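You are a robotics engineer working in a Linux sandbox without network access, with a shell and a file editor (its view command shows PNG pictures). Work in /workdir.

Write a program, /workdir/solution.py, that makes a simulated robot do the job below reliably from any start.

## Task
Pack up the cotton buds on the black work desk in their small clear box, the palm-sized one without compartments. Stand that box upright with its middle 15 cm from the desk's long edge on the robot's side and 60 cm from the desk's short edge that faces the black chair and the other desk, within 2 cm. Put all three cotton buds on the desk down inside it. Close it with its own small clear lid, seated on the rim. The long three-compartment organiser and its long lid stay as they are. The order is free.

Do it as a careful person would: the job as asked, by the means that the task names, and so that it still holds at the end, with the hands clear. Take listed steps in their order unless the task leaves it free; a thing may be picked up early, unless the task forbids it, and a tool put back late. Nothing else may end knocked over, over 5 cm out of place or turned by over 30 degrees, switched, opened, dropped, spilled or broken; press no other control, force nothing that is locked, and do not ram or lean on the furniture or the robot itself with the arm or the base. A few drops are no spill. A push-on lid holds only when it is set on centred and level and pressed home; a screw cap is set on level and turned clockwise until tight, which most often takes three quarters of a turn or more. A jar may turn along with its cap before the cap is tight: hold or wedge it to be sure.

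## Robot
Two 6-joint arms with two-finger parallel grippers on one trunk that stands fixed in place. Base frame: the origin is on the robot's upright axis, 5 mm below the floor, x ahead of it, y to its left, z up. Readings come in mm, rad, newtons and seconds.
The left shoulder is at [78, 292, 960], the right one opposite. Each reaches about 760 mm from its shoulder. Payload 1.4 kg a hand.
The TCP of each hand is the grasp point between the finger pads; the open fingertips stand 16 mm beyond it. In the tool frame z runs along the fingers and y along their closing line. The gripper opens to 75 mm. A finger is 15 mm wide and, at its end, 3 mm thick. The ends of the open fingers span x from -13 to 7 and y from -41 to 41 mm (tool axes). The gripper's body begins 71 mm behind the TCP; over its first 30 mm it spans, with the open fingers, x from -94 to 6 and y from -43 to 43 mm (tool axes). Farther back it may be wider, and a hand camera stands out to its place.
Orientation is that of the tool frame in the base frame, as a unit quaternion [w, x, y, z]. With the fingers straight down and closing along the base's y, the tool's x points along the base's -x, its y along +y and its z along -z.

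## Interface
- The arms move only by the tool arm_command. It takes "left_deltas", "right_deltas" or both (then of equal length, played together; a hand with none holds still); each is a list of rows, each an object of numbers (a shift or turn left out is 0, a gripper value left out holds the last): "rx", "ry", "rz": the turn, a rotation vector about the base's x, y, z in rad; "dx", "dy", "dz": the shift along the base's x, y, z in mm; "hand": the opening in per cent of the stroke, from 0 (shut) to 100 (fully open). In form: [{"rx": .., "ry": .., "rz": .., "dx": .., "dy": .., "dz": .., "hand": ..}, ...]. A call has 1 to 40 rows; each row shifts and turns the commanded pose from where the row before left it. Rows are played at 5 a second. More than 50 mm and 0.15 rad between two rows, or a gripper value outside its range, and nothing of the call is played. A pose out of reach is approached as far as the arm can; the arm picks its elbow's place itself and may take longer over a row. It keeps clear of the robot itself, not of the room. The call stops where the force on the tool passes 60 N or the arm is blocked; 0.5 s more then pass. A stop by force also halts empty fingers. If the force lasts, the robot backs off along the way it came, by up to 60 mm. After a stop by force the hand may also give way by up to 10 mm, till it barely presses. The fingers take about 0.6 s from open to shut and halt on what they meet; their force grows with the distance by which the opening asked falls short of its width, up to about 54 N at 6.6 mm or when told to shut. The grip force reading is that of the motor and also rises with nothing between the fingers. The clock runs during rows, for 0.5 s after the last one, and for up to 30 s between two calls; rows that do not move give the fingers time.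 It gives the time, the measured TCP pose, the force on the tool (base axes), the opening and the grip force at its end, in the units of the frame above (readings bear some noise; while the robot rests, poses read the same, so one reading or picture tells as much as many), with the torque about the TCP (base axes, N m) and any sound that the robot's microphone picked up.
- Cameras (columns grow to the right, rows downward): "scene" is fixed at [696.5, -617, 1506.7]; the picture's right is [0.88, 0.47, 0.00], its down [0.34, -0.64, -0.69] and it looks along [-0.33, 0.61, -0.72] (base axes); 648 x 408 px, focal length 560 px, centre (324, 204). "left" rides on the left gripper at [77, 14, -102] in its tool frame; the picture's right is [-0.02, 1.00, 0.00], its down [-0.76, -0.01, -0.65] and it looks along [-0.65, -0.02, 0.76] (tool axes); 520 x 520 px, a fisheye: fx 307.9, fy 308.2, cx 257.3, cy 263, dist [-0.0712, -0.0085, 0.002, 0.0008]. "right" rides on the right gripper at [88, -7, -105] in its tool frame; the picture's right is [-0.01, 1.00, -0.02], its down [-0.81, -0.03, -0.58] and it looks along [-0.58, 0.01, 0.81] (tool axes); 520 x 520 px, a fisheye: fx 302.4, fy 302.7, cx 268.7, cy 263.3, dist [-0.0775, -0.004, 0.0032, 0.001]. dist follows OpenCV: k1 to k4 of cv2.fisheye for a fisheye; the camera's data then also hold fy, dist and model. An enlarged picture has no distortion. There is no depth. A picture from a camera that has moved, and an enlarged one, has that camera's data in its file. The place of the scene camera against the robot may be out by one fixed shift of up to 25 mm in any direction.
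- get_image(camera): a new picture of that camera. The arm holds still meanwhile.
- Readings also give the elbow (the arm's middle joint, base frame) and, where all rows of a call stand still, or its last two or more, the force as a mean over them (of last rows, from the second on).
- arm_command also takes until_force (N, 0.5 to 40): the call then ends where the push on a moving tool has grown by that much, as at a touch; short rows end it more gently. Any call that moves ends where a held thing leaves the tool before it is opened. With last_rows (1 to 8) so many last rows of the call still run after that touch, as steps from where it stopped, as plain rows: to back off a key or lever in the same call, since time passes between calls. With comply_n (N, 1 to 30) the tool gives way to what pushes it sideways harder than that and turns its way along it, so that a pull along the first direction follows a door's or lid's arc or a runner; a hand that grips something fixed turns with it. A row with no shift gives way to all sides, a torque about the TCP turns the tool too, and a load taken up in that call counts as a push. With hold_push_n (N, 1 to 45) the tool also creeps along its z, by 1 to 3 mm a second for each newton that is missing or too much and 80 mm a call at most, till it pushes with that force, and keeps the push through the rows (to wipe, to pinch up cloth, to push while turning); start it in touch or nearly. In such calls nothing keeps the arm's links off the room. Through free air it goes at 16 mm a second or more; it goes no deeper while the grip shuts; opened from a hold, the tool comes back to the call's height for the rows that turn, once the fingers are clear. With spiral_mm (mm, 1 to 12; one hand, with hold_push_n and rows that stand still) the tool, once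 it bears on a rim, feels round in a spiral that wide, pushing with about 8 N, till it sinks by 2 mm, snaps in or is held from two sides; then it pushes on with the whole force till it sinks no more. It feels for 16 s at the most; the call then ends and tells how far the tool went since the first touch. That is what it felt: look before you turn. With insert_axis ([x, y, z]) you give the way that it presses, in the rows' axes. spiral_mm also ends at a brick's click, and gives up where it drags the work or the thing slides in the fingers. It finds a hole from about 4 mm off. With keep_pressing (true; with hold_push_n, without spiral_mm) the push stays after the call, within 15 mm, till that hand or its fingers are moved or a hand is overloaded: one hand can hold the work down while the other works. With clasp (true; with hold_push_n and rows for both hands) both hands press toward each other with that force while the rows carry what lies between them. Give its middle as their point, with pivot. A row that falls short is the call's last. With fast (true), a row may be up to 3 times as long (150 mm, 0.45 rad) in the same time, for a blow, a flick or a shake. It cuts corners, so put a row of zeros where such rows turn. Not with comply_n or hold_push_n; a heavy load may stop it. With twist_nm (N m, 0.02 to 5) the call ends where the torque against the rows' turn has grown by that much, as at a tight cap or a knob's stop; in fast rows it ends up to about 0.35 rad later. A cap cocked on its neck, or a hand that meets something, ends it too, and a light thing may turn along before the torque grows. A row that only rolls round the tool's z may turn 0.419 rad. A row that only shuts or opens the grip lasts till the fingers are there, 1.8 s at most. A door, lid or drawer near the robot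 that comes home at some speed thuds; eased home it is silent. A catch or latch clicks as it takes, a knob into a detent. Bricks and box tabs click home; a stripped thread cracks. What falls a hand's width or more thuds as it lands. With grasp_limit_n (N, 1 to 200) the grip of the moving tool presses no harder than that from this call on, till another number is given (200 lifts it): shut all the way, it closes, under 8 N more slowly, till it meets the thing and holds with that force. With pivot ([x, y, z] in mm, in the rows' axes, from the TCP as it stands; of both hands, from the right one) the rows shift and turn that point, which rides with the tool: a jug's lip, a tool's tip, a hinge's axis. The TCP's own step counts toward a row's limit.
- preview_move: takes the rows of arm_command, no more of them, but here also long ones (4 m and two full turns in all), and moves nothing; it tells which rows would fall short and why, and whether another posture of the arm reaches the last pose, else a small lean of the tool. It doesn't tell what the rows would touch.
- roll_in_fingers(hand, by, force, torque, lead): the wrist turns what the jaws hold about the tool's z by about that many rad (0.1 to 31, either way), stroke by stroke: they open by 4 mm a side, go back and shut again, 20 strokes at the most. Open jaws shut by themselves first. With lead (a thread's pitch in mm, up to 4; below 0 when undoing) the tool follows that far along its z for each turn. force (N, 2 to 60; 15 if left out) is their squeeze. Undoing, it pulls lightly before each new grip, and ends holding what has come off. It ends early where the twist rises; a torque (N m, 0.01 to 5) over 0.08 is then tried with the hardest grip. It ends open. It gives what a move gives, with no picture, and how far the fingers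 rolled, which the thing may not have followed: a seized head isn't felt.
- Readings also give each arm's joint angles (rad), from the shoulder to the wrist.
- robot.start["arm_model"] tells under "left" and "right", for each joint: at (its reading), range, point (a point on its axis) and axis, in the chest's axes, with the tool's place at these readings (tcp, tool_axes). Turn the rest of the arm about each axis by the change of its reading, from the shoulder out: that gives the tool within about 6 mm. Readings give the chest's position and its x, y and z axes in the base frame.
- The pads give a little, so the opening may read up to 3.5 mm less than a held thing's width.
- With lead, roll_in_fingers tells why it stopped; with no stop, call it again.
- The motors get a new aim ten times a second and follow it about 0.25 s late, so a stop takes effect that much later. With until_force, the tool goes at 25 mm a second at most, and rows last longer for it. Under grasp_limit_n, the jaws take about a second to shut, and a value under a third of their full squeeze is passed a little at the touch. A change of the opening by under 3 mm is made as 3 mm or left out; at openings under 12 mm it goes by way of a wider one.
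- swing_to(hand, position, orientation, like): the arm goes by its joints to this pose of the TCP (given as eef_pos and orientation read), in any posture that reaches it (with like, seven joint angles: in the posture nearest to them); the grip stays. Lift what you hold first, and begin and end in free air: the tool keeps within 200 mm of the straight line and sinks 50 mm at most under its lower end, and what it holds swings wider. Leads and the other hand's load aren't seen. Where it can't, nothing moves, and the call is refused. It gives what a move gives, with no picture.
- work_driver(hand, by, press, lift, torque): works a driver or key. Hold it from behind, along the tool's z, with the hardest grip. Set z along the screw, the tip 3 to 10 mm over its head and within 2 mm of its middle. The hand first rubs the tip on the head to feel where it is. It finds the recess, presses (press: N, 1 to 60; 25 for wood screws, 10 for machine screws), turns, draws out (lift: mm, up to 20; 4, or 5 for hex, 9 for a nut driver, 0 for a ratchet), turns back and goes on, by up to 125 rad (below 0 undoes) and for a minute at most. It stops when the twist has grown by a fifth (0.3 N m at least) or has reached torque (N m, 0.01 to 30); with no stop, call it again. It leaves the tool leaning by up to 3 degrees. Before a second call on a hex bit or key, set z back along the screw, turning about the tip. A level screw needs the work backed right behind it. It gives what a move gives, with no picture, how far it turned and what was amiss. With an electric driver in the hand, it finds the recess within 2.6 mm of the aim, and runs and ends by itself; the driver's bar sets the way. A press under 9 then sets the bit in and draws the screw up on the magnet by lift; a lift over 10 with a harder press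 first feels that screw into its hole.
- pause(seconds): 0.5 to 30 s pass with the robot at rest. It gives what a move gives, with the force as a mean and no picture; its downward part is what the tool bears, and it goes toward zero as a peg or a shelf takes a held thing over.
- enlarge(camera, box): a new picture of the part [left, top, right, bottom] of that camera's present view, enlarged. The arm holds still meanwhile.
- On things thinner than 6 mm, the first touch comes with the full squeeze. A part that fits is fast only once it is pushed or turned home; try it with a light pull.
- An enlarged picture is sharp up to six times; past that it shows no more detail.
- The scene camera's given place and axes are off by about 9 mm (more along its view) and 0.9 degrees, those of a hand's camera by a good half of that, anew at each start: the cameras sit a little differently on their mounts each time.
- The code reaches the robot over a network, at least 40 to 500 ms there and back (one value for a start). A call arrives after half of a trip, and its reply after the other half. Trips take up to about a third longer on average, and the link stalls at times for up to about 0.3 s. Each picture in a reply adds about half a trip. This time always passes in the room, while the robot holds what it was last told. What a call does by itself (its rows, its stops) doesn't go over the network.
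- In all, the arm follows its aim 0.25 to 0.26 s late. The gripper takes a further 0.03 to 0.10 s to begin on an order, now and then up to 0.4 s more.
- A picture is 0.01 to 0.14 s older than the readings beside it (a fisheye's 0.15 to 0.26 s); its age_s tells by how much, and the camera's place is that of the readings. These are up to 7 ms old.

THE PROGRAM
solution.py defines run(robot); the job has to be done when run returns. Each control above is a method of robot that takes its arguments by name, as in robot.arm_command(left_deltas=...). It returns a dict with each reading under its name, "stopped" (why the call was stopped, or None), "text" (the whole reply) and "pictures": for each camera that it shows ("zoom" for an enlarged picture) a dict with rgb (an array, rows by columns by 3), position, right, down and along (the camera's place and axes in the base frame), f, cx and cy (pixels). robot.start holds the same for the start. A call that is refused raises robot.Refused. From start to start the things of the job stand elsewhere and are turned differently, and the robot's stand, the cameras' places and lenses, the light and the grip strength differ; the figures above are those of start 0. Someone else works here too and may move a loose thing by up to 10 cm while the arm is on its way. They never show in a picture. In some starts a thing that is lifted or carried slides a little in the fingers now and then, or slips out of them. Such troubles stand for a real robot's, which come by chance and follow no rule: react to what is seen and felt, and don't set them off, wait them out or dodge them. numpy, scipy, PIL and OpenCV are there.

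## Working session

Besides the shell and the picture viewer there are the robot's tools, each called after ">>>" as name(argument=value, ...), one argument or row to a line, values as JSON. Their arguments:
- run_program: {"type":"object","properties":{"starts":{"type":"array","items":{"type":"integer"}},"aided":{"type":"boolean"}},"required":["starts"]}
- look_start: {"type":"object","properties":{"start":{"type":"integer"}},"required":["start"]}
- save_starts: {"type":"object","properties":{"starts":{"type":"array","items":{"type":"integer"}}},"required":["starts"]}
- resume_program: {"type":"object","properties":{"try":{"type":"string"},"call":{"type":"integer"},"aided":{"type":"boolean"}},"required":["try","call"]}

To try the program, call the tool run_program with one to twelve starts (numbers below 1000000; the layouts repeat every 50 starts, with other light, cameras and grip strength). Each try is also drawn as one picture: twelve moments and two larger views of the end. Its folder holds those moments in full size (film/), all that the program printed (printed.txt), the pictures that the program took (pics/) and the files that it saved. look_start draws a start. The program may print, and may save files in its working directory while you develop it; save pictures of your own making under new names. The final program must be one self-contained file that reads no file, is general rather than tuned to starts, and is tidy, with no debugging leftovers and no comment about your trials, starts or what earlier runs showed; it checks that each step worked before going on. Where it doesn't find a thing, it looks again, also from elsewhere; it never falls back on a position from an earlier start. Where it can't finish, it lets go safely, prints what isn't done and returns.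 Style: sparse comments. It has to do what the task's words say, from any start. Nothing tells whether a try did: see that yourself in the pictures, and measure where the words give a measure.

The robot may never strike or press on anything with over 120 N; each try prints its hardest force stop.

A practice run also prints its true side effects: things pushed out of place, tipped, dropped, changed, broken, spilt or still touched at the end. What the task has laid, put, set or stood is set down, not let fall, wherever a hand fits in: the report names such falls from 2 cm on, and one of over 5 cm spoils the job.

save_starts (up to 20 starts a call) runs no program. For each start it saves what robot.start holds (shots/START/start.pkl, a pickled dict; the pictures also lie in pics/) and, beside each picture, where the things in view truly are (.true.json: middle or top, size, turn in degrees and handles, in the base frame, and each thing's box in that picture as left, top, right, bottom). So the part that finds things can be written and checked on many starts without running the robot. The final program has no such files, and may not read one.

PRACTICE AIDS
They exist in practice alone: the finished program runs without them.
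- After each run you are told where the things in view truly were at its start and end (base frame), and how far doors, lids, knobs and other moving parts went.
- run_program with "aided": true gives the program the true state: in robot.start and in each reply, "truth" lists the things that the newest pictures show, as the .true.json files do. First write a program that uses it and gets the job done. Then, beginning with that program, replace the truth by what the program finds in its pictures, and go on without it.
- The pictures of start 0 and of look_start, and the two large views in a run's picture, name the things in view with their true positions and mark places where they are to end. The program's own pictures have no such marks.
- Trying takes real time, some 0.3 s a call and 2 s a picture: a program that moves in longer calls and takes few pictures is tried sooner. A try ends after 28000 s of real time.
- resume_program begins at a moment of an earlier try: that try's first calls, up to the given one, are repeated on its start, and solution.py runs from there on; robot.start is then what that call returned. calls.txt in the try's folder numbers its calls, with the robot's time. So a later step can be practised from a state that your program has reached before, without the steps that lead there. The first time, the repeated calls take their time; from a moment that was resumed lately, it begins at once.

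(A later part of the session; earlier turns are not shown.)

>>> run_program(
  starts=[0,1,8,15,25,27],
  aided=true,
)

```text
start 0: the program ran to its end; ended at 859 s after 335 calls; force stops 0; side effects: none; picture: runs/020_start0/film.png
truly, at the start (base frame, mm): cotton bud box middle [475.0, -127.0, 765.0], turned 4.0 degrees; work desk top [731.0, 139.0, 755.0], turned -87.0 degrees; cotton bud middle [407.0, 264.0, 757.0], turned -177.0 degrees; cotton bud middle [415.0, -27.0, 757.0], turned -77.0 degrees; cotton bud middle [514.0, 349.0, 757.0], turned 104.0 degrees; cotton bud box lid middle [588.0, -124.0, 760.0], turned -56.0 degrees
truly, at the end (base frame, mm): cotton bud box middle [505.0, -169.0, 765.0], turned 1.0 degrees; work desk top [731.0, 139.0, 755.0], turned -87.0 degrees; cotton bud middle [504.0, -181.0, 761.0], turned -179.0 degrees; cotton bud middle [505.0, -156.0, 761.0], turned -180.0 degrees; cotton bud middle [505.0, -168.0, 761.0], turned -179.0 degrees; cotton bud box lid middle [505.0, -167.0, 777.0], turned 2.0 degrees; practice tile middle [598.0, 455.0, 760.0], turned 40.0 degrees
truly, parts that move: sixty second key slides from 0 (shut) to 2 (open) mm: -0 at the start, -0 to -0 on the way, -0 at the end; thirty second key slides from 0 (shut) to 2 (open) mm: -0 at the start, -0 to -0 on the way, -0 at the end
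Not done: the box was moved
VERDICT goal [ -21. -291.] buds 3 lid [ 0.  2. 12.] 5 setbacks 4 sets 3 presses 4

start 1: the program ran to its end; ended at 897 s after 355 calls; force stops 0; side effects: none; picture: runs/020_start1/film.png
truly, at the start (base frame, mm): cotton bud box middle [401.0, -124.0, 768.0], turned -3.0 degrees; work desk top [652.0, 47.0, 758.0], turned -91.0 degrees; cotton bud middle [428.0, 196.0, 760.0], turned -139.0 degrees; cotton bud middle [357.0, -3.0, 760.0], turned 64.0 degrees; cotton bud middle [586.0, 70.0, 760.0], turned 91.0 degrees; cotton bud box lid middle [582.0, -150.0, 763.0], turned 29.0 degrees; nail sticker sheet middle [658.0, -317.0, 759.0], its own corners [[635.0, -363.0, 758.0], [696.0, -352.0, 758.0], [681.0, -271.0, 758.0], [620.0, -283.0, 758.0]], 100% lying open; practice tile middle [559.0, 397.0, 763.0], turned -18.0 degrees
truly, at the end (base frame, mm): cotton bud box middle [420.0, 22.0, 768.0], turned -1.0 degrees; work desk top [652.0, 47.0, 758.0], turned -91.0 degrees; cotton bud middle [422.0, 42.0, 764.0], turned 179.0 degrees; cotton bud middle [420.0, 47.0, 764.0], turned -1.0 degrees; cotton bud middle [421.0, 37.0, 764.0], turned 179.0 degrees; cotton bud box lid middle [434.0, 97.0, 763.0], turned -2.0 degrees; practice tile middle [559.0, 397.0, 763.0], turned -18.0 degrees; sixty second key middle [616.0, 502.0, 848.0], slid to -0.0 (shut 0.0, open 2.0); thirty second key middle [617.0, 586.0, 848.0], slid to -0.0 (shut 0.0, open 2.0); nail lamp middle [651.0, 544.0, 803.0], turned -91.0 degrees
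truly, parts that move: sixty second key slides from 0 (shut) to 2 (open) mm: -0 at the start, -0 to -0 on the way, -0 at the end; thirty second key slides from 0 (shut) to 2 (open) mm: -0 at the start, -0 to -0 on the way, -0 at the end
Not done: the box was moved
VERDICT goal [-26. -22.] buds 3 lid [14. 75. -5.] 180 setbacks 5 sets 4 presses 4

start 8: the program ran to its end; ended at 865 s after 323 calls; force stops 0; side effects: none; picture: runs/020_start8/film.png
truly, at the start (base frame, mm): cotton bud box middle [441.0, -249.0, 758.0], turned 0.0 degrees; work desk top [706.0, 50.0, 748.0], turned -89.0 degrees; cotton bud middle [407.0, 234.0, 750.0], turned -3.0 degrees; cotton bud middle [435.0, -169.0, 750.0], turned -131.0 degrees; cotton bud middle [684.0, 153.0, 750.0], turned -81.0 degrees; cotton bud box lid middle [670.0, -28.0, 753.0], turned -104.0 degrees
truly, at the end (base frame, mm): cotton bud box middle [455.0, 2.0, 758.0], turned 0.0 degrees; work desk top [706.0, 50.0, 748.0], turned -89.0 degrees; cotton bud middle [457.0, -10.0, 754.0], turned 2.0 degrees; cotton bud middle [456.0, 11.0, 754.0], turned -179.0 degrees; cotton bud middle [457.0, 0.0, 754.0], turned 8.0 degrees; cotton bud box lid middle [540.0, -160.0, 753.0], turned -105.0 degrees; sixty second key middle [662.0, 504.0, 838.0], slid to -0.0 (shut 0.0, open 2.0)
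truly, parts that move: sixty second key slides from 0 (shut) to 2 (open) mm: -0 at the start, -0 to -0 on the way, -0 at the end; thirty second key slides from 0 (shut) to 2 (open) mm: -0 at the start, -0 to -0 on the way, -0 at the end
Not done: the fingers missed the lid
VERDICT goal [-45. -38.] buds 3 lid [  85. -162.   -5.] 0 setbacks 13 sets 0 presses 0

start 15: the program ran to its end; ended at 920 s after 332 calls; force stops 0; side effects: none; picture: runs/020_start15/film.png
truly, at the start (base frame, mm): cotton bud box middle [457.0, -186.0, 753.0], turned 7.0 degrees; work desk top [646.0, 149.0, 743.0], turned -86.0 degrees; cotton bud middle [426.0, 228.0, 745.0], turned -56.0 degrees; cotton bud middle [307.0, 52.0, 745.0], turned 101.0 degrees; cotton bud middle [634.0, 253.0, 745.0], turned 102.0 degrees; cotton bud box lid middle [533.0, 9.0, 748.0], turned 26.0 degrees
truly, at the end (base frame, mm): cotton bud box middle [393.0, 70.0, 753.0], turned 1.0 degrees; work desk top [646.0, 149.0, 743.0], turned -86.0 degrees; cotton bud middle [391.0, 59.0, 749.0], turned 1.0 degrees; cotton bud middle [392.0, 82.0, 749.0], turned 1.0 degrees; cotton bud middle [394.0, 72.0, 749.0], turned -179.0 degrees; cotton bud box lid middle [393.0, 71.0, 766.0], turned 1.0 degrees; sixty second key middle [574.0, 599.0, 833.0], slid to -0.0 (shut 0.0, open 2.0); practice tile middle [574.0, 449.0, 748.0], turned 21.0 degrees; thirty second key middle [568.0, 683.0, 833.0], slid to -0.0 (shut 0.0, open 2.0); nail lamp middle [605.0, 644.0, 788.0], turned -86.0 degrees
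truly, parts that move: sixty second key slides from 0 (shut) to 2 (open) mm: -0 at the start, -0 to -0 on the way, -0 at the end; thirty second key slides from 0 (shut) to 2 (open) mm: -0 at the start, -0 to -0 on the way, -0 at the end
Not done: the box was moved
VERDICT goal [-48. -58.] buds 3 lid [ 0.  1. 13.] 2 setbacks 1 sets 3 presses 6

start 25: the program ran to its end; ended at 1111 s after 389 calls; force stops 0; side effects: none; picture: runs/020_start25/film.png
truly, at the start (base frame, mm): cotton bud box middle [502.0, -128.0, 756.0], turned 1.0 degrees; work desk top [727.0, 146.0, 746.0], turned -87.0 degrees; cotton bud middle [378.0, 333.0, 748.0], turned -91.0 degrees; cotton bud middle [430.0, 154.0, 748.0], turned 67.0 degrees; cotton bud middle [645.0, 189.0, 748.0], turned 137.0 degrees; cotton bud box lid middle [704.0, 41.0, 750.0], turned 129.0 degrees; practice tile middle [631.0, 431.0, 751.0], turned -52.0 degrees
truly, at the end (base frame, mm): cotton bud box middle [526.0, -142.0, 756.0], turned 0.0 degrees; work desk top [727.0, 146.0, 746.0], turned -87.0 degrees; cotton bud middle [525.0, -126.0, 752.0], turned -180.0 degrees; cotton bud middle [526.0, -162.0, 752.0], turned -1.0 degrees; cotton bud middle [525.0, -138.0, 752.0], turned -179.0 degrees; cotton bud box lid middle [543.0, -67.0, 750.0], turned -180.0 degrees
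truly, parts that move: sixty second key slides from 0 (shut) to 2 (open) mm: -0 at the start, -0 to -0 on the way, -0 at the end; thirty second key slides from 0 (shut) to 2 (open) mm: -0 at the start, -0 to -0 on the way, -0 at the end
Not done: the hand did not get to its place
VERDICT goal [   4. -271.] buds 3 lid [17. 75. -6.] 180 setbacks 3 sets 5 presses 1

start 27: the program ran to its end; ended at 719 s after 320 calls; force stops 0; side effects: none; picture: runs/020_start27/film.png
truly, at the start (base frame, mm): cotton bud box middle [520.0, -187.0, 769.0], turned 11.0 degrees; work desk top [729.0, 129.0, 760.0], turned -84.0 degrees; cotton bud middle [464.0, 349.0, 762.0], turned 126.0 degrees; cotton bud middle [386.0, 57.0, 762.0], turned 88.0 degrees; cotton bud middle [676.0, 253.0, 762.0], turned 48.0 degrees; cotton bud box lid middle [582.0, -16.0, 764.0], turned -17.0 degrees
truly, at the end (base frame, mm): cotton bud box middle [450.0, 38.0, 769.0], turned 9.0 degrees; work desk top [729.0, 129.0, 760.0], turned -84.0 degrees; cotton bud middle [453.0, 28.0, 766.0], turned -171.0 degrees; cotton bud middle [450.0, 48.0, 766.0], turned 8.0 degrees; cotton bud middle [674.0, 251.0, 762.0], turned 47.0 degrees; cotton bud box lid middle [582.0, -16.0, 764.0], turned -17.0 degrees; sixty second key middle [641.0, 577.0, 849.0], slid to -0.0 (shut 0.0, open 2.0)
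truly, parts that move: sixty second key slides from 0 (shut) to 2 (open) mm: -0 at the start, -0 to -0 on the way, -0 at the end; thirty second key slides from 0 (shut) to 2 (open) mm: -0 at the start, -0 to -0 on the way, -0 at the end
Not done: the bud is not in the fingers
VERDICT goal [-75. -63.] buds 2 lid [132. -54.  -5.] 0 setbacks 10 sets 0 presses 0
```

```bash
cd /workdir && ls && ls runs | tail -12 && wc -l dev/*.py && cat dev/job.py
```

```text
__pycache__
args.txt
build.sh
dev
pics
resume.txt
runs
shots
solution.py
start0
tmp
017_start15
017_start25
018_start0
018_start13
019_start0
019_start13
020_start0
020_start1
020_start15
020_start25
020_start27
020_start8
  354 dev/arm.py
   72 dev/base.py
   19 dev/ds.py
   44 dev/e10.py
   64 dev/e11.py
   14 dev/e12.py
   10 dev/e13.py
   29 dev/e2.py
   32 dev/e3.py
   30 dev/e4.py
   57 dev/e5.py
   44 dev/e6.py
   17 dev/e7.py
   47 dev/e8.py
   31 dev/e9.py
   53 dev/geo.py
  337 dev/job.py
   44 dev/rec.py
  375 dev/vis.py
  239 dev/world.py
   24 dev/x.py
 1936 total
from world import *  #dev


SLOTS = (10., -10., 0.)
BUD_OPENING = 22.
SHELL_PITCHES = (0.1, 0.2, 0.3)


def over(T, height, pitch):
    """Tool pose with the fingertips that high over the thing at T, closing across it, leaning toward its x."""
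    R = T[:3, :3] @ rot((0, -pitch, 0)) @ DOWN
    return frame(R, apply(T, (-4, 0, height)) - R @ TIP)


class Job(World):
    def __init__(self, robot):
        super().__init__(robot)
        self.held = self.lost_at = self.worker = None
        self.studied, self.presses = [], 0

    def persist(self, step, tries):
        """Repeats the step till it reports its aim as reached."""
        trouble = 'it took too many tries'
        for _ in range(tries):
            try:
                self.put_back()
                if step():
                    return
            except Setback as setback:
                trouble = setback
                dbg('SETBACK', setback)
        raise GiveUp(trouble)

    def survey(self):
        for arm in self.arms:
            for turn in (0, 0.3, -0.3):
                arm.go(frame(rot(UP * turn) @ rot((0, -1.1, 0)) @ DOWN, (480, arm.side * 330, 1100)), 950)
                if arm.calibrate():
                    break
            arm.park()
        self.find(BOX)
        self.acquaint(self.nearest(self.place('box')[:3, 3]))
        self.measure_desk()
        self.find(LID)
        return True

    def acquaint(self, arm):
        if arm not in self.studied:
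            if not self.study(arm, BOX):
                self.find(BOX)
                raise Setback('the box was moved')
            self.studied.append(arm)

    def spots(self):
        corner = self.place('corner')
        return [corner @ flat(x, y, 0, 0) for x in range(70, 215, 20) for y in range(200, 900, 20)]

    def pitch_for(self, arm, *places):
        """The least lean with which the arm can hold a box or lid at all the places, or None."""
        return next((p for p in SHELL_PITCHES if all(arm.reaches(over(arm.facing(T), 30, p)) for T in places)), None)

    def crowding(self, shell, start, end):
        """Cost of the other things' nearness to the shell's straight way and to its end."""
        other = LID if shell is BOX else BOX
        points = np.vstack([apply(self.place(other.name), other.footprint)]
                           + [apply(T, np.linspace(*BUD_ENDS, 5)) for T in self.buds])
        gaps = np.array([shell.gap(T, points) for T in straight(start, end, 15)])
        return 15 * max(0, 45 - gaps[-1]) + 8 * np.maximum(0, 12 - gaps).sum()

    def drag(self, P, to):
        """Slides the thing whose top is at P till that point is over to, pressing with the shut fingertips."""
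        to = np.r_[to[:2], P[2]]
        for tilt, roll, arm in product(np.arange(0.1, 0.75, 0.1), ROLLS, self.arms):
            R = arm.leaning(P, tilt, roll)
            start, end = (frame(R, Q - R @ TIP) for Q in (P, to))
            if arm.reaches(start) and arm.reaches(end):
                break
        else:
            raise GiveUp('a thing lies out of reach')
        dbg('DRAG', arm.name, tilt, roll, P[:2], to[:2])
        self.move(arm, shifted(start, 10 * UP), 0, within=2)
        arm.shift(-24 * UP, 3)
        end = arm.as_read(end)
        arm.play(straight(arm.aim, shifted(end, -14 * UP), 8))
        for _ in range(3):
            dbg('   miss', (end - arm.reading)[:3, 3], arm.force)
            arm.shift((end - arm.reading)[:3, 3] * (1, 1, 0), 4)
        arm.shift((arm.reading - arm.aim)[:3, 3] * (1, 1, 0), 6)
        arm.lift(25)
        show()

    def fetch(self, shell, arm):
        """Drags the shell to a free place where the arm can grasp it."""
        T = self.place(shell.name)
        ends = [flat(*S[:3, 3], yaw_of(T)) for S in self.spots() if 330 < arm.distance(S[:3, 3]) < 480]
        end = min(ends, key=lambda S: np.linalg.norm(S - T) + self.crowding(shell, T, S))
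        hold = unit(end[:3, 3] - T[:3, 3]) * 18 + 9 * UP if shell is LID else FLOOR * UP
        self.drag(T[:3, 3] + hold, end[:3, 3] + hold)
        self.assume(shell, end)

    def close_on(self, arm, force, opening):
        self.held = arm, arm.pose, opening
        arm.grip(0, force)

    def let_go(self, arm, opening):
        arm.grip(opening)
        self.held = None
        arm.lift(35)

    def put_back(self):
        """Sets what a hand may still hold down where it was taken up."""
        if self.held:
            arm, origin, opening = self.held
            arm.go(shifted(origin, 6 * UP), origin[2, 3] + 40)
            arm.shift(-8 * UP, 2)
            self.let_go(arm, opening)

    def take(self, shell, arm, pitch):
        """Grasps the shell across its width and returns its pose in the tool's frame."""
        def level():
            T = arm.facing(self.place(shell.name))
            return flat(*T[:3, 3], yaw_of(T))
        self.move(arm, over(level(), 45, pitch), STROKE)
        if not self.sight(arm, shell):
            raise Setback(f'the {shell.name} was moved')
        T = level()
        arm.go(over(T, shell.size[2] + 6, pitch), within=1.2)
        arm.shift(-(shell.size[2] + 8) * UP, 2)
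        self.close_on(arm, 12, STROKE)
        dbg('TAKE', shell.name, arm.name, pitch, arm.width, untwist(inv(T) @ arm.pose)[:3], arm.force)
        if abs(arm.width - shell.size[1] + 1) > 3:
            self.let_go(arm, STROKE)
            raise Setback(f'the fingers missed the {shell.name}')
        return inv(arm.pose) @ T

    def bring_box(self, user):
        """Carries the box to a free place near the goal at which that arm can work."""
        self.locate(BOX)
        T = self.place('box')
        arm = self.nearest(T[:3, 3])
        if not self.pitch_for(arm, T):
            self.fetch(BOX, arm)
        else:
            spots = sorted(self.spots(), key=lambda S: np.linalg.norm(S[:3, 3] - self.goal) + self.crowding(BOX, S, S))
            spots = islice((S for S in spots if self.pitch_for(arm, S) and self.pitch_for(user, S)), 25)
            end = min(spots, key=lambda S: np.linalg.norm(S[:3, 3] - self.goal) + self.crowding(BOX, T, S)
                      + 400 * max(self.pitch_for(a, S) or 0.5 for a in self.arms))
            dbg('BRING', arm.name, user.name, T[:2, 3], end[:2, 3])
            grasp = self.take(BOX, arm, self.pitch_for(arm, T, end))
            tool = shifted(arm.facing(end), 6 * UP) @ inv(grasp)
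            try:
                arm.lift(12)
                arm.go(tool, step=20)
                arm.shift(-14 * UP, 2)
            finally:
                self.assume(BOX, arm.pose @ grasp)
            self.let_go(arm, STROKE)
        show()
        self.locate(BOX)

    def bud_grasp(self, arm, bud):
        """The bud's pose as the fingers will take it and their pitch, as upright as the reach allows, or None."""
        options = product((0.15, 0.25, 0.35, 0.45, 0.55), (0, .15, -.15, .3, -.3), (0, .2, -.2), (0, np.pi))
        for pitch, side, slack, end in sorted(options, key=lambda o: o[0] + 2 * abs(o[1]) + 2 * abs(o[2])):
            T = arm.facing(bud) @ flat(0, 0, 0, end + slack) @ frame(rot((side, 0, 0)))
            if arm.reaches(over(T, 15, pitch)) and arm.reaches(over(arm.facing(self.place('box')), 30, pitch)):
                return T, pitch
        return None

    def pick_bud(self, arm, bud):
        """Grasps and lifts the bud; returns its pose in the tool's frame."""
        plan = self.bud_grasp(arm, bud)
        if plan is None:
            P, outward = bud[:3, 3] - 2 * UP, np.r_[unit(bud[:2, 3] - arm.chain.base), 0]
            self.drag(P + 12 * outward, P - 60 * outward)
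            raise Setback('a bud lay out of reach')
        T, pitch = plan
        opening = 13 if BOX.gap(self.place('box'), [bud[:3, 3]]) < 22 else 22
        dbg('PICK', arm.name, pitch, np.degrees(untwist(inv(arm.facing(bud)) @ T)[3:]))
        self.move(arm, shifted(over(T, -2, pitch), 35 * UP), opening)
        seen = self.sight_bud(arm, bud, 20)
        if seen is not None:
            if abs(seen[:2, 0] @ bud[:2, 0]) < 0.99:
                raise Setback('a bud was moved')
            T = frame(T[:3, :3], seen[:3, 3])
        self.move(arm, shifted(over(T, -2, pitch), 8 * UP), within=1.5)
        arm.shift(-14 * UP, 2)
        dbg('   down', untwist(inv(over(T, -2, pitch)) @ arm.pose)[:3], arm.force)
        self.close_on(arm, 8, opening)
        arm.lift(22)
        dbg('   width', arm.width); show('cotton bud')
        return self.centre_bud(arm, inv(over(np.eye(4), -2, pitch)))

    def centre_bud(self, arm, grasp):
        """Corrects the grasp by where the held bud's near end is seen."""
        T = arm.pose @ grasp
        end = find_bud_end(arm.look(apply(T, [(-50, 0, 0), (-10, 0, 0)]), 10), T)
        dbg('   end', end)
        if end is None:
            raise Setback('the bud is not in the fingers')
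        return grasp @ flat(end + BUD_LENGTH / 2 + 0.7, 0, 0, 0)

    def lay_bud(self, arm, grasp):
        box = arm.facing(self.place('box'))
        taken = np.array([apply(inv(box), T[:3, 3])[1] for T in self.packed])
        slot = max(SLOTS, key=lambda y: abs(taken - y).min(initial=99))
        beside = box @ flat(0, 55 * np.sign(apply(inv(box), np.r_[arm.chain.base, 0])[1]), 22, 0) @ inv(grasp)
        arm.go(beside)
        if not self.sight(arm, BOX):
            raise Setback('the box was moved')
        grasp = self.centre_bud(arm, grasp)
        T = arm.facing(self.place('box')) @ flat(-1.5, slot, 26, 0)
        arm.go(T @ inv(grasp), beside[2, 3] + 26, within=1.2)
        arm.shift(-24 * UP, 3)
        dbg('   in', untwist(inv(T) @ arm.pose @ grasp)[:3], arm.force)
        self.let_go(arm, 13)

    def fill_box(self):
        """Puts one more bud in; true once all three are seen to lie in the box."""
        sticking_out = self.count_packed(self.worker)
        if len(self.packed) == 3:
            return True
        if not sticking_out and len(self.buds) < 3 - len(self.packed):
            self.find_buds(3 - len(self.packed), self.lost_at)
        buds = sticking_out or self.buds
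        if not buds:
            raise GiveUp('a bud was not found')
        box = self.place('box')
        pairs = [(arm, k) for k, bud in enumerate(buds) for arm in self.arms
                 if arm.distance(bud[:3, 3]) < 500 or arm is self.nearest(bud[:3, 3])]
        arm, k = min(pairs, key=lambda p: p[0].distance(buds[p[1]][:3, 3]) + 999 * (not self.pitch_for(p[0], box)))
        if not self.pitch_for(arm, box):
            self.worker = None
            self.bring_box(arm)
            return False
        self.acquaint(arm)
        bud = buds.pop(k)
        self.worker, self.lost_at = arm, bud[:3, 3]
        if not sticking_out:
            bud = self.inspect_bud(arm, bud)
        grasp = self.pick_bud(arm, bud)
        try:
            self.lay_bud(arm, grasp)
        finally:
            self.lost_at = arm.pose[:3, 3]
        return False

    def inspect_bud(self, arm, bud):
        for roll in ROLLS:
            if self.peer(bud[:3, 3], 220, roll, arm) and (seen := self.sight_bud(arm, bud, 35)) is not None:
                return seen
        raise Setback('a bud was moved')

    def set_lid_on(self, arm, grasp):
        """Centres the held lid on the box, both seen in one picture, and pushes it lightly on."""
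        arm.lift(self.desk + 28 - (arm.pose @ grasp)[2, 3])
        hover = arm.facing(self.place('box')) @ flat(10, 0, 36, 0) @ inv(grasp)
        arm.go(hover, hover[2, 3] + 8)
        self.assume(BOX, self.place('box'), 5)
        view = arm.look(np.vstack([apply(arm.pose @ grasp, LID.points), apply(self.place('box'), BOX.points)]), 10)
        S, _, score = fit_shell(view, LID, fit_shell(view, LID, arm.pose @ grasp)[0])
        dbg('HELD', score, untwist(inv(arm.pose @ grasp) @ S) * (1, 1, 1, 57, 57, 57))
        grasp = arm.eye_mount @ inv(view.T) @ S
        if not self.sight(arm, BOX, view=view):
            raise Setback('the box was moved')
        box = arm.facing(self.place('box'))
        arm.go(box @ flat(0, 0, 24, 0) @ inv(grasp), within=0.4)
        arm.shift(-15 * UP, 2)
        dbg('ON', untwist(inv(box) @ arm.pose @ grasp) * (1, 1, 1, 57, 57, 57), arm.force); show()

    def press_lid(self, arm):
        """Presses on the lid's middle, or, the second time, harder and toward its highest corner."""
        lid = arm.facing(self.place('lid'))
        P = lid[:3, 3] + 0.4 * self.presses * (self.lid_top()[1] - lid[:3, 3])
        T = flat(*P[:2], self.desk, yaw_of(lid))
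        self.move(arm, over(T, 38, self.pitch_for(arm, T) or 0.5), 30, within=2)
        arm.shift(-(72 + 25 * self.presses) * UP, 4)
        dbg('PRESS', untwist(inv(T) @ arm.pose)[:3], arm.force)
        self.presses += 1
        arm.lift(25)

    def close_box(self):
        """Takes the next step toward a closed box; true once the lid is pressed home and seen to be seated."""
        self.locate(LID); show()
        lid = self.place('lid')
        arm = self.nearest(lid[:3, 3])
        level = lid[2, 2] > np.cos(0.12)
        if lid[2, 3] < self.desk + SEATED - 3 or not level:
            self.presses = 0
            self.locate(BOX)
            if not self.pitch_for(arm, self.place('box')):
                self.bring_box(arm)
                return False
            self.acquaint(arm)
        elif self.presses and self.lid_seated():
            return True
        elif self.presses < 2 and self.lid_top()[0] - lid[2, 3] + self.desk < 9 and \
                not 5 < np.linalg.norm((lid - self.place('box'))[:2, 3]) < 30:
            self.press_lid(arm)
            return False
        pitch = self.pitch_for(arm, lid, self.place('box'))
        if not pitch or not level:
            self.fetch(LID, arm)
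            return False
        grasp = self.take(LID, arm, pitch)
        self.lid_lifted, self.presses = True, 0
        try:
            self.set_lid_on(arm, grasp)
        finally:
            self.assume(LID, arm.pose @ grasp)
        self.let_go(arm, STROKE)
        return False

    def place_box(self):
        self.locate(LID)
        P = self.place('lid')[:3, 3]
        dbg('GOAL', P - self.goal, err(self, None))
        if np.linalg.norm((P - self.goal)[:2]) < 7:
            return True
        self.drag(P + LID.size[2] * UP, self.goal)
        self.assume(LID, frame(self.place('lid')[:3, :3], self.goal))
        return False


def run(robot):
    job = Job(robot)
    try:
        job.persist(job.survey, 3)
        job.persist(job.fill_box, 12)
        job.persist(job.close_box, 12)
        job.persist(job.place_box, 5)
    except GiveUp as reason:
        print('Not done:', reason)
    job.put_back()
    for arm in job.arms:
        arm.park()
    verdict(job)  #dbg
```

```bash
cd /workdir && cat dev/arm.py
```

```text
from vis import *  #dev


JOINTS = [0, 1, 3, 4, 5, 6]
DOWN = np.diag([-1., 1., -1.])
STROKE = 75.
TIP = np.array([6., 0., 16.])
CLEAR_RAY = np.array([-0.26, 0., 0.966])


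class Setback(Exception):
    """A step went wrong; the job may go on after a fresh look."""


class GiveUp(Exception):
    """The job cannot go on."""


class Belief:
    """Kalman filter over the robot's calibration errors and the places of things."""

    def __init__(self):
        self.x, self.cov, self.slots = np.zeros(0), np.zeros((0, 0)), {}

    def __getitem__(self, name):
        return self.x[self.slots[name]]

    def __contains__(self, name):
        return name in self.slots

    def set(self, name, mean, sigma):
        if name not in self.slots:
            n = len(sigma)
            self.slots[name] = np.arange(n) + len(self.x)
            self.x, self.cov = np.pad(self.x, (0, n)), np.pad(self.cov, (0, n))
        self.fade(name, 0., sigma)
        self.x[self.slots[name]] = mean

    def fade(self, name, keep, sigma):
        k = self.slots[name]
        self.x[k] *= keep
        self.cov[k] *= keep
        self.cov[:, k] *= keep
        self.cov[k, k] += (1 - keep ** 2) * np.square(sigma)

    def update(self, names, residual, gate=np.inf):
        """Takes in residual() = 0, given in standard deviations, unless it is over gate of them off."""
        k = np.concatenate([self.slots[n] for n in names])
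        prior = self.x.copy()
        for _ in range(3):
            r = residual()
            H = np.zeros((len(r), len(prior)))
            for i in k:
                self.x[i] += 1e-5
                H[:, i] = (residual() - r) / 1e-5
                self.x[i] -= 1e-5
            surprise = -r - H @ (prior - self.x)
            weight = inv(H @ self.cov @ H.T + np.eye(len(r)))
            gain = self.cov @ H.T @ weight
            self.x = prior + gain @ surprise
        self.misfit = np.sqrt(surprise @ weight @ surprise)
        if self.misfit > gate:
            self.x = prior
            return False
        rest = np.eye(len(prior)) - gain @ H
        self.cov = rest @ self.cov @ rest.T + gain @ gain.T
        return True


class Chain:
    """Kinematics of one arm, in the frame of its readings."""

    def __init__(self, model, chest):
        self.model, self.chest = model, frame(p=chest)
        self.at = np.array(model['at'])[JOINTS]
        self.low, self.high = np.array(model['range'])[JOINTS].T
        self.side = -np.sign(model['axis'][0][2])
        _, points, tool = self.joints(np.array([0, 0, 1, 1, 1, 0]) * np.pi / 2)
        self.base, self.shoulder = points[0, :2], points[1] - np.r_[points[0, :2], 0]
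        self.upper, fore = points[2, 2] - points[1, 2], points[3] - points[2]
        self.fore, self.crook = np.linalg.norm(fore), np.arctan2(fore[2], fore[0])
        self.drop = points[3, 2] - points[4, 2]
        self.wrist = apply(inv(tool), np.r_[points[3, :2], points[4, 2]])
        self.low[2] = self.crook + 0.15

    def joints(self, q):
        T, axes, points = self.chest, [], []
        for j, turn in zip(JOINTS, q - self.at):
            axis, point = unit(np.array(self.model['axis'][j])), np.array(self.model['point'][j])
            axes.append(T[:3, :3] @ axis)
            points.append(apply(T, point))
            R = rot(axis * turn)
            T = T @ frame(R, point - R @ point)
        return np.array(axes), np.array(points), T @ frame(np.array(self.model['tool_axes']).T, self.model['tcp'])

    def forward(self, q):
        return self.joints(q)[2]

    def solve(self, T):
        """Joint angles for a tool pose, and how far (mm) the arm could still stretch there."""
        w = apply(T, self.wrist)
        bearing = np.arctan2(*(w[:2] - self.base)[::-1])
        R = rot(UP * -bearing) @ T[:3, :3]
        pitch, swing = np.arctan2(R[0, 2], R[2, 2]) % (2 * np.pi), np.arcsin(np.clip(R[1, 2], -1, 1))
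        rolled = (rot((0, pitch - np.pi, 0)) @ rot((swing, 0, 0)) @ DOWN).T @ R
        r = np.linalg.norm(w[:2] - self.base) - self.shoulder[0] - self.drop * np.sin(pitch)
        z = w[2] - self.shoulder[2] - self.drop * np.cos(pitch)
        a, b = self.upper, self.fore
        bend = np.arccos(np.clip((r * r + z * z - a * a - b * b) / (2 * a * b), -1, 1))
        lean = np.arctan2(r, z) - np.arctan2(b * np.sin(bend), a + b * np.cos(bend))
        q = np.array([-self.side * bearing, lean, bend + self.crook, pitch - lean - bend - self.crook,
                      np.pi / 2 + self.side * swing, -self.side * yaw_of(rolled)])
        return q, a + b - np.hypot(r, z)

    def reaches(self, T, spare=8., margin=0.08):
        q, slack = self.solve(T)
        return slack >= spare and np.all((q > self.low + margin) & (q < self.high - margin))

    def error_modes(self, q):
        """Tool shifts and turns due to joint offsets, sag under weight and a misplaced base."""
        axes, points, tool = self.joints(q)
        tcp, eye = tool[:3, 3], np.eye(3)
        by_joint = np.c_[np.cross(axes, tcp - points), axes].T
        loads = [(1.2, points[1:3].mean(axis=0)), (1.0, points[2:4].mean(axis=0)),
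                 (1.4, apply(tool, (-40, 0, -130)))]
        torque = [sum(kg * np.cross(c - points[j], -0.01 * UP) @ axes[j] for kg, c in loads[j - 1:]) for j in (1, 2, 3)]
        tilt = np.c_[np.cross(eye[:2], tcp - points[0]), eye[:2]].T
        return np.hstack([by_joint, by_joint[:, 1:4] * torque, np.eye(6)[:, :3], tilt])


class Camera:
    """A camera whose true pose, eye(), depends on the belief's states."""

    def __init__(self, robot, belief, name):
        self.robot, self.belief, self.name = robot, belief, name
        self.lens = robot.start['pictures'][name]

    def look(self, points=None, margin=0., eye=None):
        """The whole picture, or an enlarged one of the points (None if they are out of sight)."""
        eye = self.eye() if eye is None else eye
        if points is None:
            return View(self.robot.get_image(camera=self.name)['pictures'][self.name], eye)
        whole = View(self.lens, eye)
        uv, pad = whole.project(points), margin / whole.pixel_mm(np.mean(points, axis=0))
        box = np.clip([uv.min(axis=0) - pad, uv.max(axis=0) + pad], 0, whole.grey.shape[::-1]).astype(int)
        if np.min(box[1] - box[0]) < 12:
            return None
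        view = View(self.robot.enlarge(camera=self.name, box=box.ravel().tolist())['pictures']['zoom'], eye)
        VIEWS.append((len(LOG) - 1, view))  #dbg
        return view


class Scene(Camera):
    def __init__(self, robot, belief):
        super().__init__(robot, belief, 'scene')
        self.given, self.states = camera_frame(self.lens), ['scene']
        belief.set('scene', 0., [15, 15, 20, .015, .015, .015])

    def eye(self):
        return self.given @ twist(self.belief['scene'])


def shifted(T, shift, turn=(0, 0, 0)):
    return frame(rot(turn) @ T[:3, :3], T[:3, 3] + shift)


def difference(A, B):
    return np.r_[A[:3, 3] - B[:3, 3], rotvec(A[:3, :3] @ B[:3, :3].T)]


def straight(start, end, step=25.):
    d = difference(end, start)
    n = int(max(np.linalg.norm(d[:3]) / step, np.linalg.norm(d[3:]) / 0.12)) + 1
    return [shifted(start, d[:3] * k / n, d[3:] * k / n) for k in range(1, n + 1)]


class Arm(Camera):
    """One arm with its camera. Poses are true ones unless they are called readings or aims."""

    MODE_SIGMA = [.015, .04, .03, .04, .03, .04, .003, .005, .02, 8, 8, 8, .01, .01]
    LOCAL_SIGMA = [1.5, 1.5, 1., .004, .004, .004]
    MOUNT_SIGMA = [4, 4, 10, .008, .008, .008]
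    LEAD = np.array([.03, 0, 0, 0, .04, .04])

    def __init__(self, robot, belief, name):
        super().__init__(robot, belief, name)
        self.chain = Chain(robot.start['arm_model'][name], robot.start['chest position'])
        self.side = self.chain.side
        self.states = [name + ' ' + s for s in ('modes', 'local', 'mount')]
        for state, sigma in zip(self.states, (self.MODE_SIGMA, self.LOCAL_SIGMA, self.MOUNT_SIGMA)):
            belief.set(state, 0., sigma)
        self.note(robot.start)
        self.aim, self.seen_at, self.parked = self.reading, self.q, False
        self.mount = inv(self.reading) @ camera_frame(self.lens)
        for x, y in ((380, 300), (380, 0), (480, 200)):
            modes = self.chain.error_modes(self.chain.solve(frame(DOWN, (x, self.side * y, 800)))[0])
            belief.update(self.states[:1], lambda: modes[:3] @ belief[self.states[0]] / (8, 8, 4))

    def note(self, reply):
        w, x, y, z = reply[self.name + '_orientation']
        self.reading = frame(Rotation.from_quat([x, y, z, w]).as_matrix(), reply[self.name + '_eef_pos'])
        self.q = self.chain.solve(self.reading)[0]
        self.modes = self.chain.error_modes(self.q)
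        self.width = reply[self.name + '_grip_width']
        self.force = np.array(reply[self.name + '_contact_force'])

    def corrected(self, reading, modes):
        e = modes @ self.belief[self.states[0]] + self.belief[self.states[1]]
        return shifted(reading, e[:3], e[3:])

    def as_read(self, T):
        reading = T
        for _ in range(3):
            modes = self.chain.error_modes(self.chain.solve(reading)[0])
            reading = T @ inv(self.corrected(reading, modes)) @ reading
        return reading

    @property
    def pose(self):
        return self.corrected(self.reading, self.modes)

    @property
    def eye_mount(self):
        return self.mount @ twist(self.belief[self.states[2]])

    def eye(self):
        return self.pose @ self.eye_mount

    def look(self, *args, **kwargs):
        # What the error model leaves over holds only near the posture in which it was seen.
        moved = np.linalg.norm((self.q - self.seen_at) / (1, 1, 1, 1, 1, 2))
        self.belief.fade(self.states[1], np.exp(-moved / 1.5), self.LOCAL_SIGMA)
        self.seen_at = self.q
        return super().look(*args, **kwargs)

    def reaches(self, T, spare=12.):
        return self.chain.reaches(self.as_read(T), spare)

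    def distance(self, P):
        return np.linalg.norm(P[:2] - self.chain.base)

    def bearing(self, P):
        return np.arctan2(*(P[:2] - self.chain.base)[::-1])

    def facing(self, T):
        """The same thing's pose with its x leading away from this arm."""
        return T @ flat(0, 0, 0, np.pi * (T[:2, 0] @ (T[:2, 3] - self.chain.base) < 0))

    def leaning(self, P, tilt, roll):
        return rot(UP * self.bearing(P)) @ rot((0, -tilt, 0)) @ rot(UP * roll) @ DOWN

    def vantage(self, P, distance, roll):
        """Pose from which the camera sees P from about that far, as steeply as the reach allows."""
        for tilt, scale in product(np.arange(0, 0.95, 0.1), (1, 0.85, 1.2)):
            R = self.leaning(P, tilt, roll)
            T = frame(R, P - R @ (scale * distance * CLEAR_RAY + self.mount[:3, 3]))
            if apply(T, [(6, -41, 16), (6, 41, 16)])[:, 2].min() > P[2] + 35 and self.reaches(T):
                return T
        return None

    def play(self, aims, opening=None, **options):
        self.parked = False
        for i in range(0, len(aims), 40):
            rows = []
            for T in aims[i:i + 40]:
                step = difference(T, self.aim)
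                rows.append(dict(zip(('dx', 'dy', 'dz', 'rx', 'ry', 'rz'), step.tolist())))
                self.aim = shifted(self.aim, step[:3], step[3:])
            if opening is not None:
                rows[0]['hand'] = float(100 * opening / STROKE)
            reply = self.robot.arm_command(**{self.name + '_deltas': rows}, **options)
            self.note(reply)
            if reply['stopped'] or 'out of reach' in reply['text']:
                self.aim = self.reading
                raise Setback(reply['stopped'] or 'a pose was out of reach')

    def grip(self, opening, force=200):
        self.play([self.aim] * 4, opening, grasp_limit_n=force)

    def shift(self, by, step=10.):
        way = straight(self.aim, self.eased(shifted(self.aim, by)), step)
        self.play(way + way[-1:])

    def lift(self, height):
        """Rises after a way down. The first step only takes up the joints' friction, which would draw the hand in."""
        slack = 6 * np.r_[unit(self.aim[:2, 3] - self.chain.base), 0] + 15 * UP
        start = self.eased(shifted(self.aim, slack + UP * max(0, self.reading[2, 3] - self.aim[2, 3])))
        way = straight(self.aim, start, 12) + straight(start, self.eased(shifted(start, height * UP)), 10)
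        r0 = self.reading  #dbg
        self.play(way + way[-1:])
        dbg('   lift', height, rot(-UP * self.bearing(r0[:3, 3])) @ (self.reading - r0)[:3, 3], np.degrees(rot(-UP * self.bearing(r0[:3, 3])) @ difference(self.reading, r0)[3:]))

    def eased(self, aim):
        """The aim, drawn in as far as the arm needs."""
        inward = np.r_[unit(self.chain.base - aim[:2, 3]), 0]
        options = (shifted(aim, inward * d) for d in range(0, 120, 3))
        return next((T for T in options if self.chain.reaches(shifted(T, 10 * UP), 2, 0.02)), aim)

    def curved(self, start, end, step=35.):
        """Way by the joints, at heights that run evenly from start to end."""
        a, b = self.chain.solve(start)[0], self.chain.solve(end)[0]
        n = int(max(np.linalg.norm(end[:3, 3] - start[:3, 3]) / step, np.abs(b - a).max() / 0.13)) + 1
        while True:
            way = [self.chain.forward(a + (b - a) * k / n) for k in range(1, n)] + [end.copy()]
            for k, T in enumerate(way, 1):
                T[2, 3] = start[2, 3] + (end[2, 3] - start[2, 3]) * k / n
            steps = np.array([difference(B, A) for A, B in zip([start] + way, way)])
            if np.all(np.linalg.norm(steps.reshape(-1, 2, 3), axis=2) < (1.2 * step, 0.14)):
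                return way
            if n > 200:
                raise Setback('no way was found')
            n += 1 + n // 5

    def go(self, T, level=0., opening=None, within=None, step=35.):
        """Goes to T, travelling no lower than level. Every joint arrives from the same side each time,
        so that friction and play repeat; with within (mm), the arrival is repeated till it is that close."""
        goal = self.as_read(T)
        level += goal[2, 3] - T[2, 3]
        above = self.eased(shifted(goal, UP * max(20, level - goal[2, 3])))
        lead = self.chain.forward(self.chain.solve(above)[0] + self.LEAD)
        for _ in range(6 if within else 1):
            risen = self.eased(shifted(self.aim, UP * max(0, level - self.aim[2, 3])))
            way = straight(self.aim, risen, step) + self.curved(risen, lead, step) + [lead]
            way += straight(lead, above, 8) + [above] + straight(above, shifted(goal, UP * 8), step)
            self.play(way + straight(way[-1], goal, 3) + [goal], opening)
            self.aim = self.reading
            error = np.linalg.norm(difference(goal, self.reading) * (1, 1, .3, 20, 20, 40))
            dbg('go', difference(goal, self.reading)[:3], error)
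            if not within or error < within:
                return
        if error > within + 3:
            raise Setback('the hand did not get to its place')

    def park(self):
        if not self.parked:
            self.go(frame(DOWN, (250, self.side * 450, 1000)), 890, STROKE)
            self.parked = True

    def calibrate(self):
        """Finds where the camera sits on its bracket, from the fingertips that it sees."""
        seen = 0
        for opening, sides in ((STROKE, (-1, 1)), (0, (0,))):
            self.grip(opening)
            for side in sides:
                tip = TIP + (0, side * (self.width / 2 + 1), 0)
                view = self.look([tip - 8 * UP], 22, self.eye_mount)
                pixel = find_tip(view, tip)

                def residual():
                    view.T = self.eye_mount
                    return (view.project(tip) - pixel) * view.pixel_mm(tip) / 0.25
                seen += pixel is not None and self.belief.update(self.states[2:], residual, 4.5)
                dbg('tip', self.belief.misfit, self.belief[self.states[2]])
        return seen == 3
```

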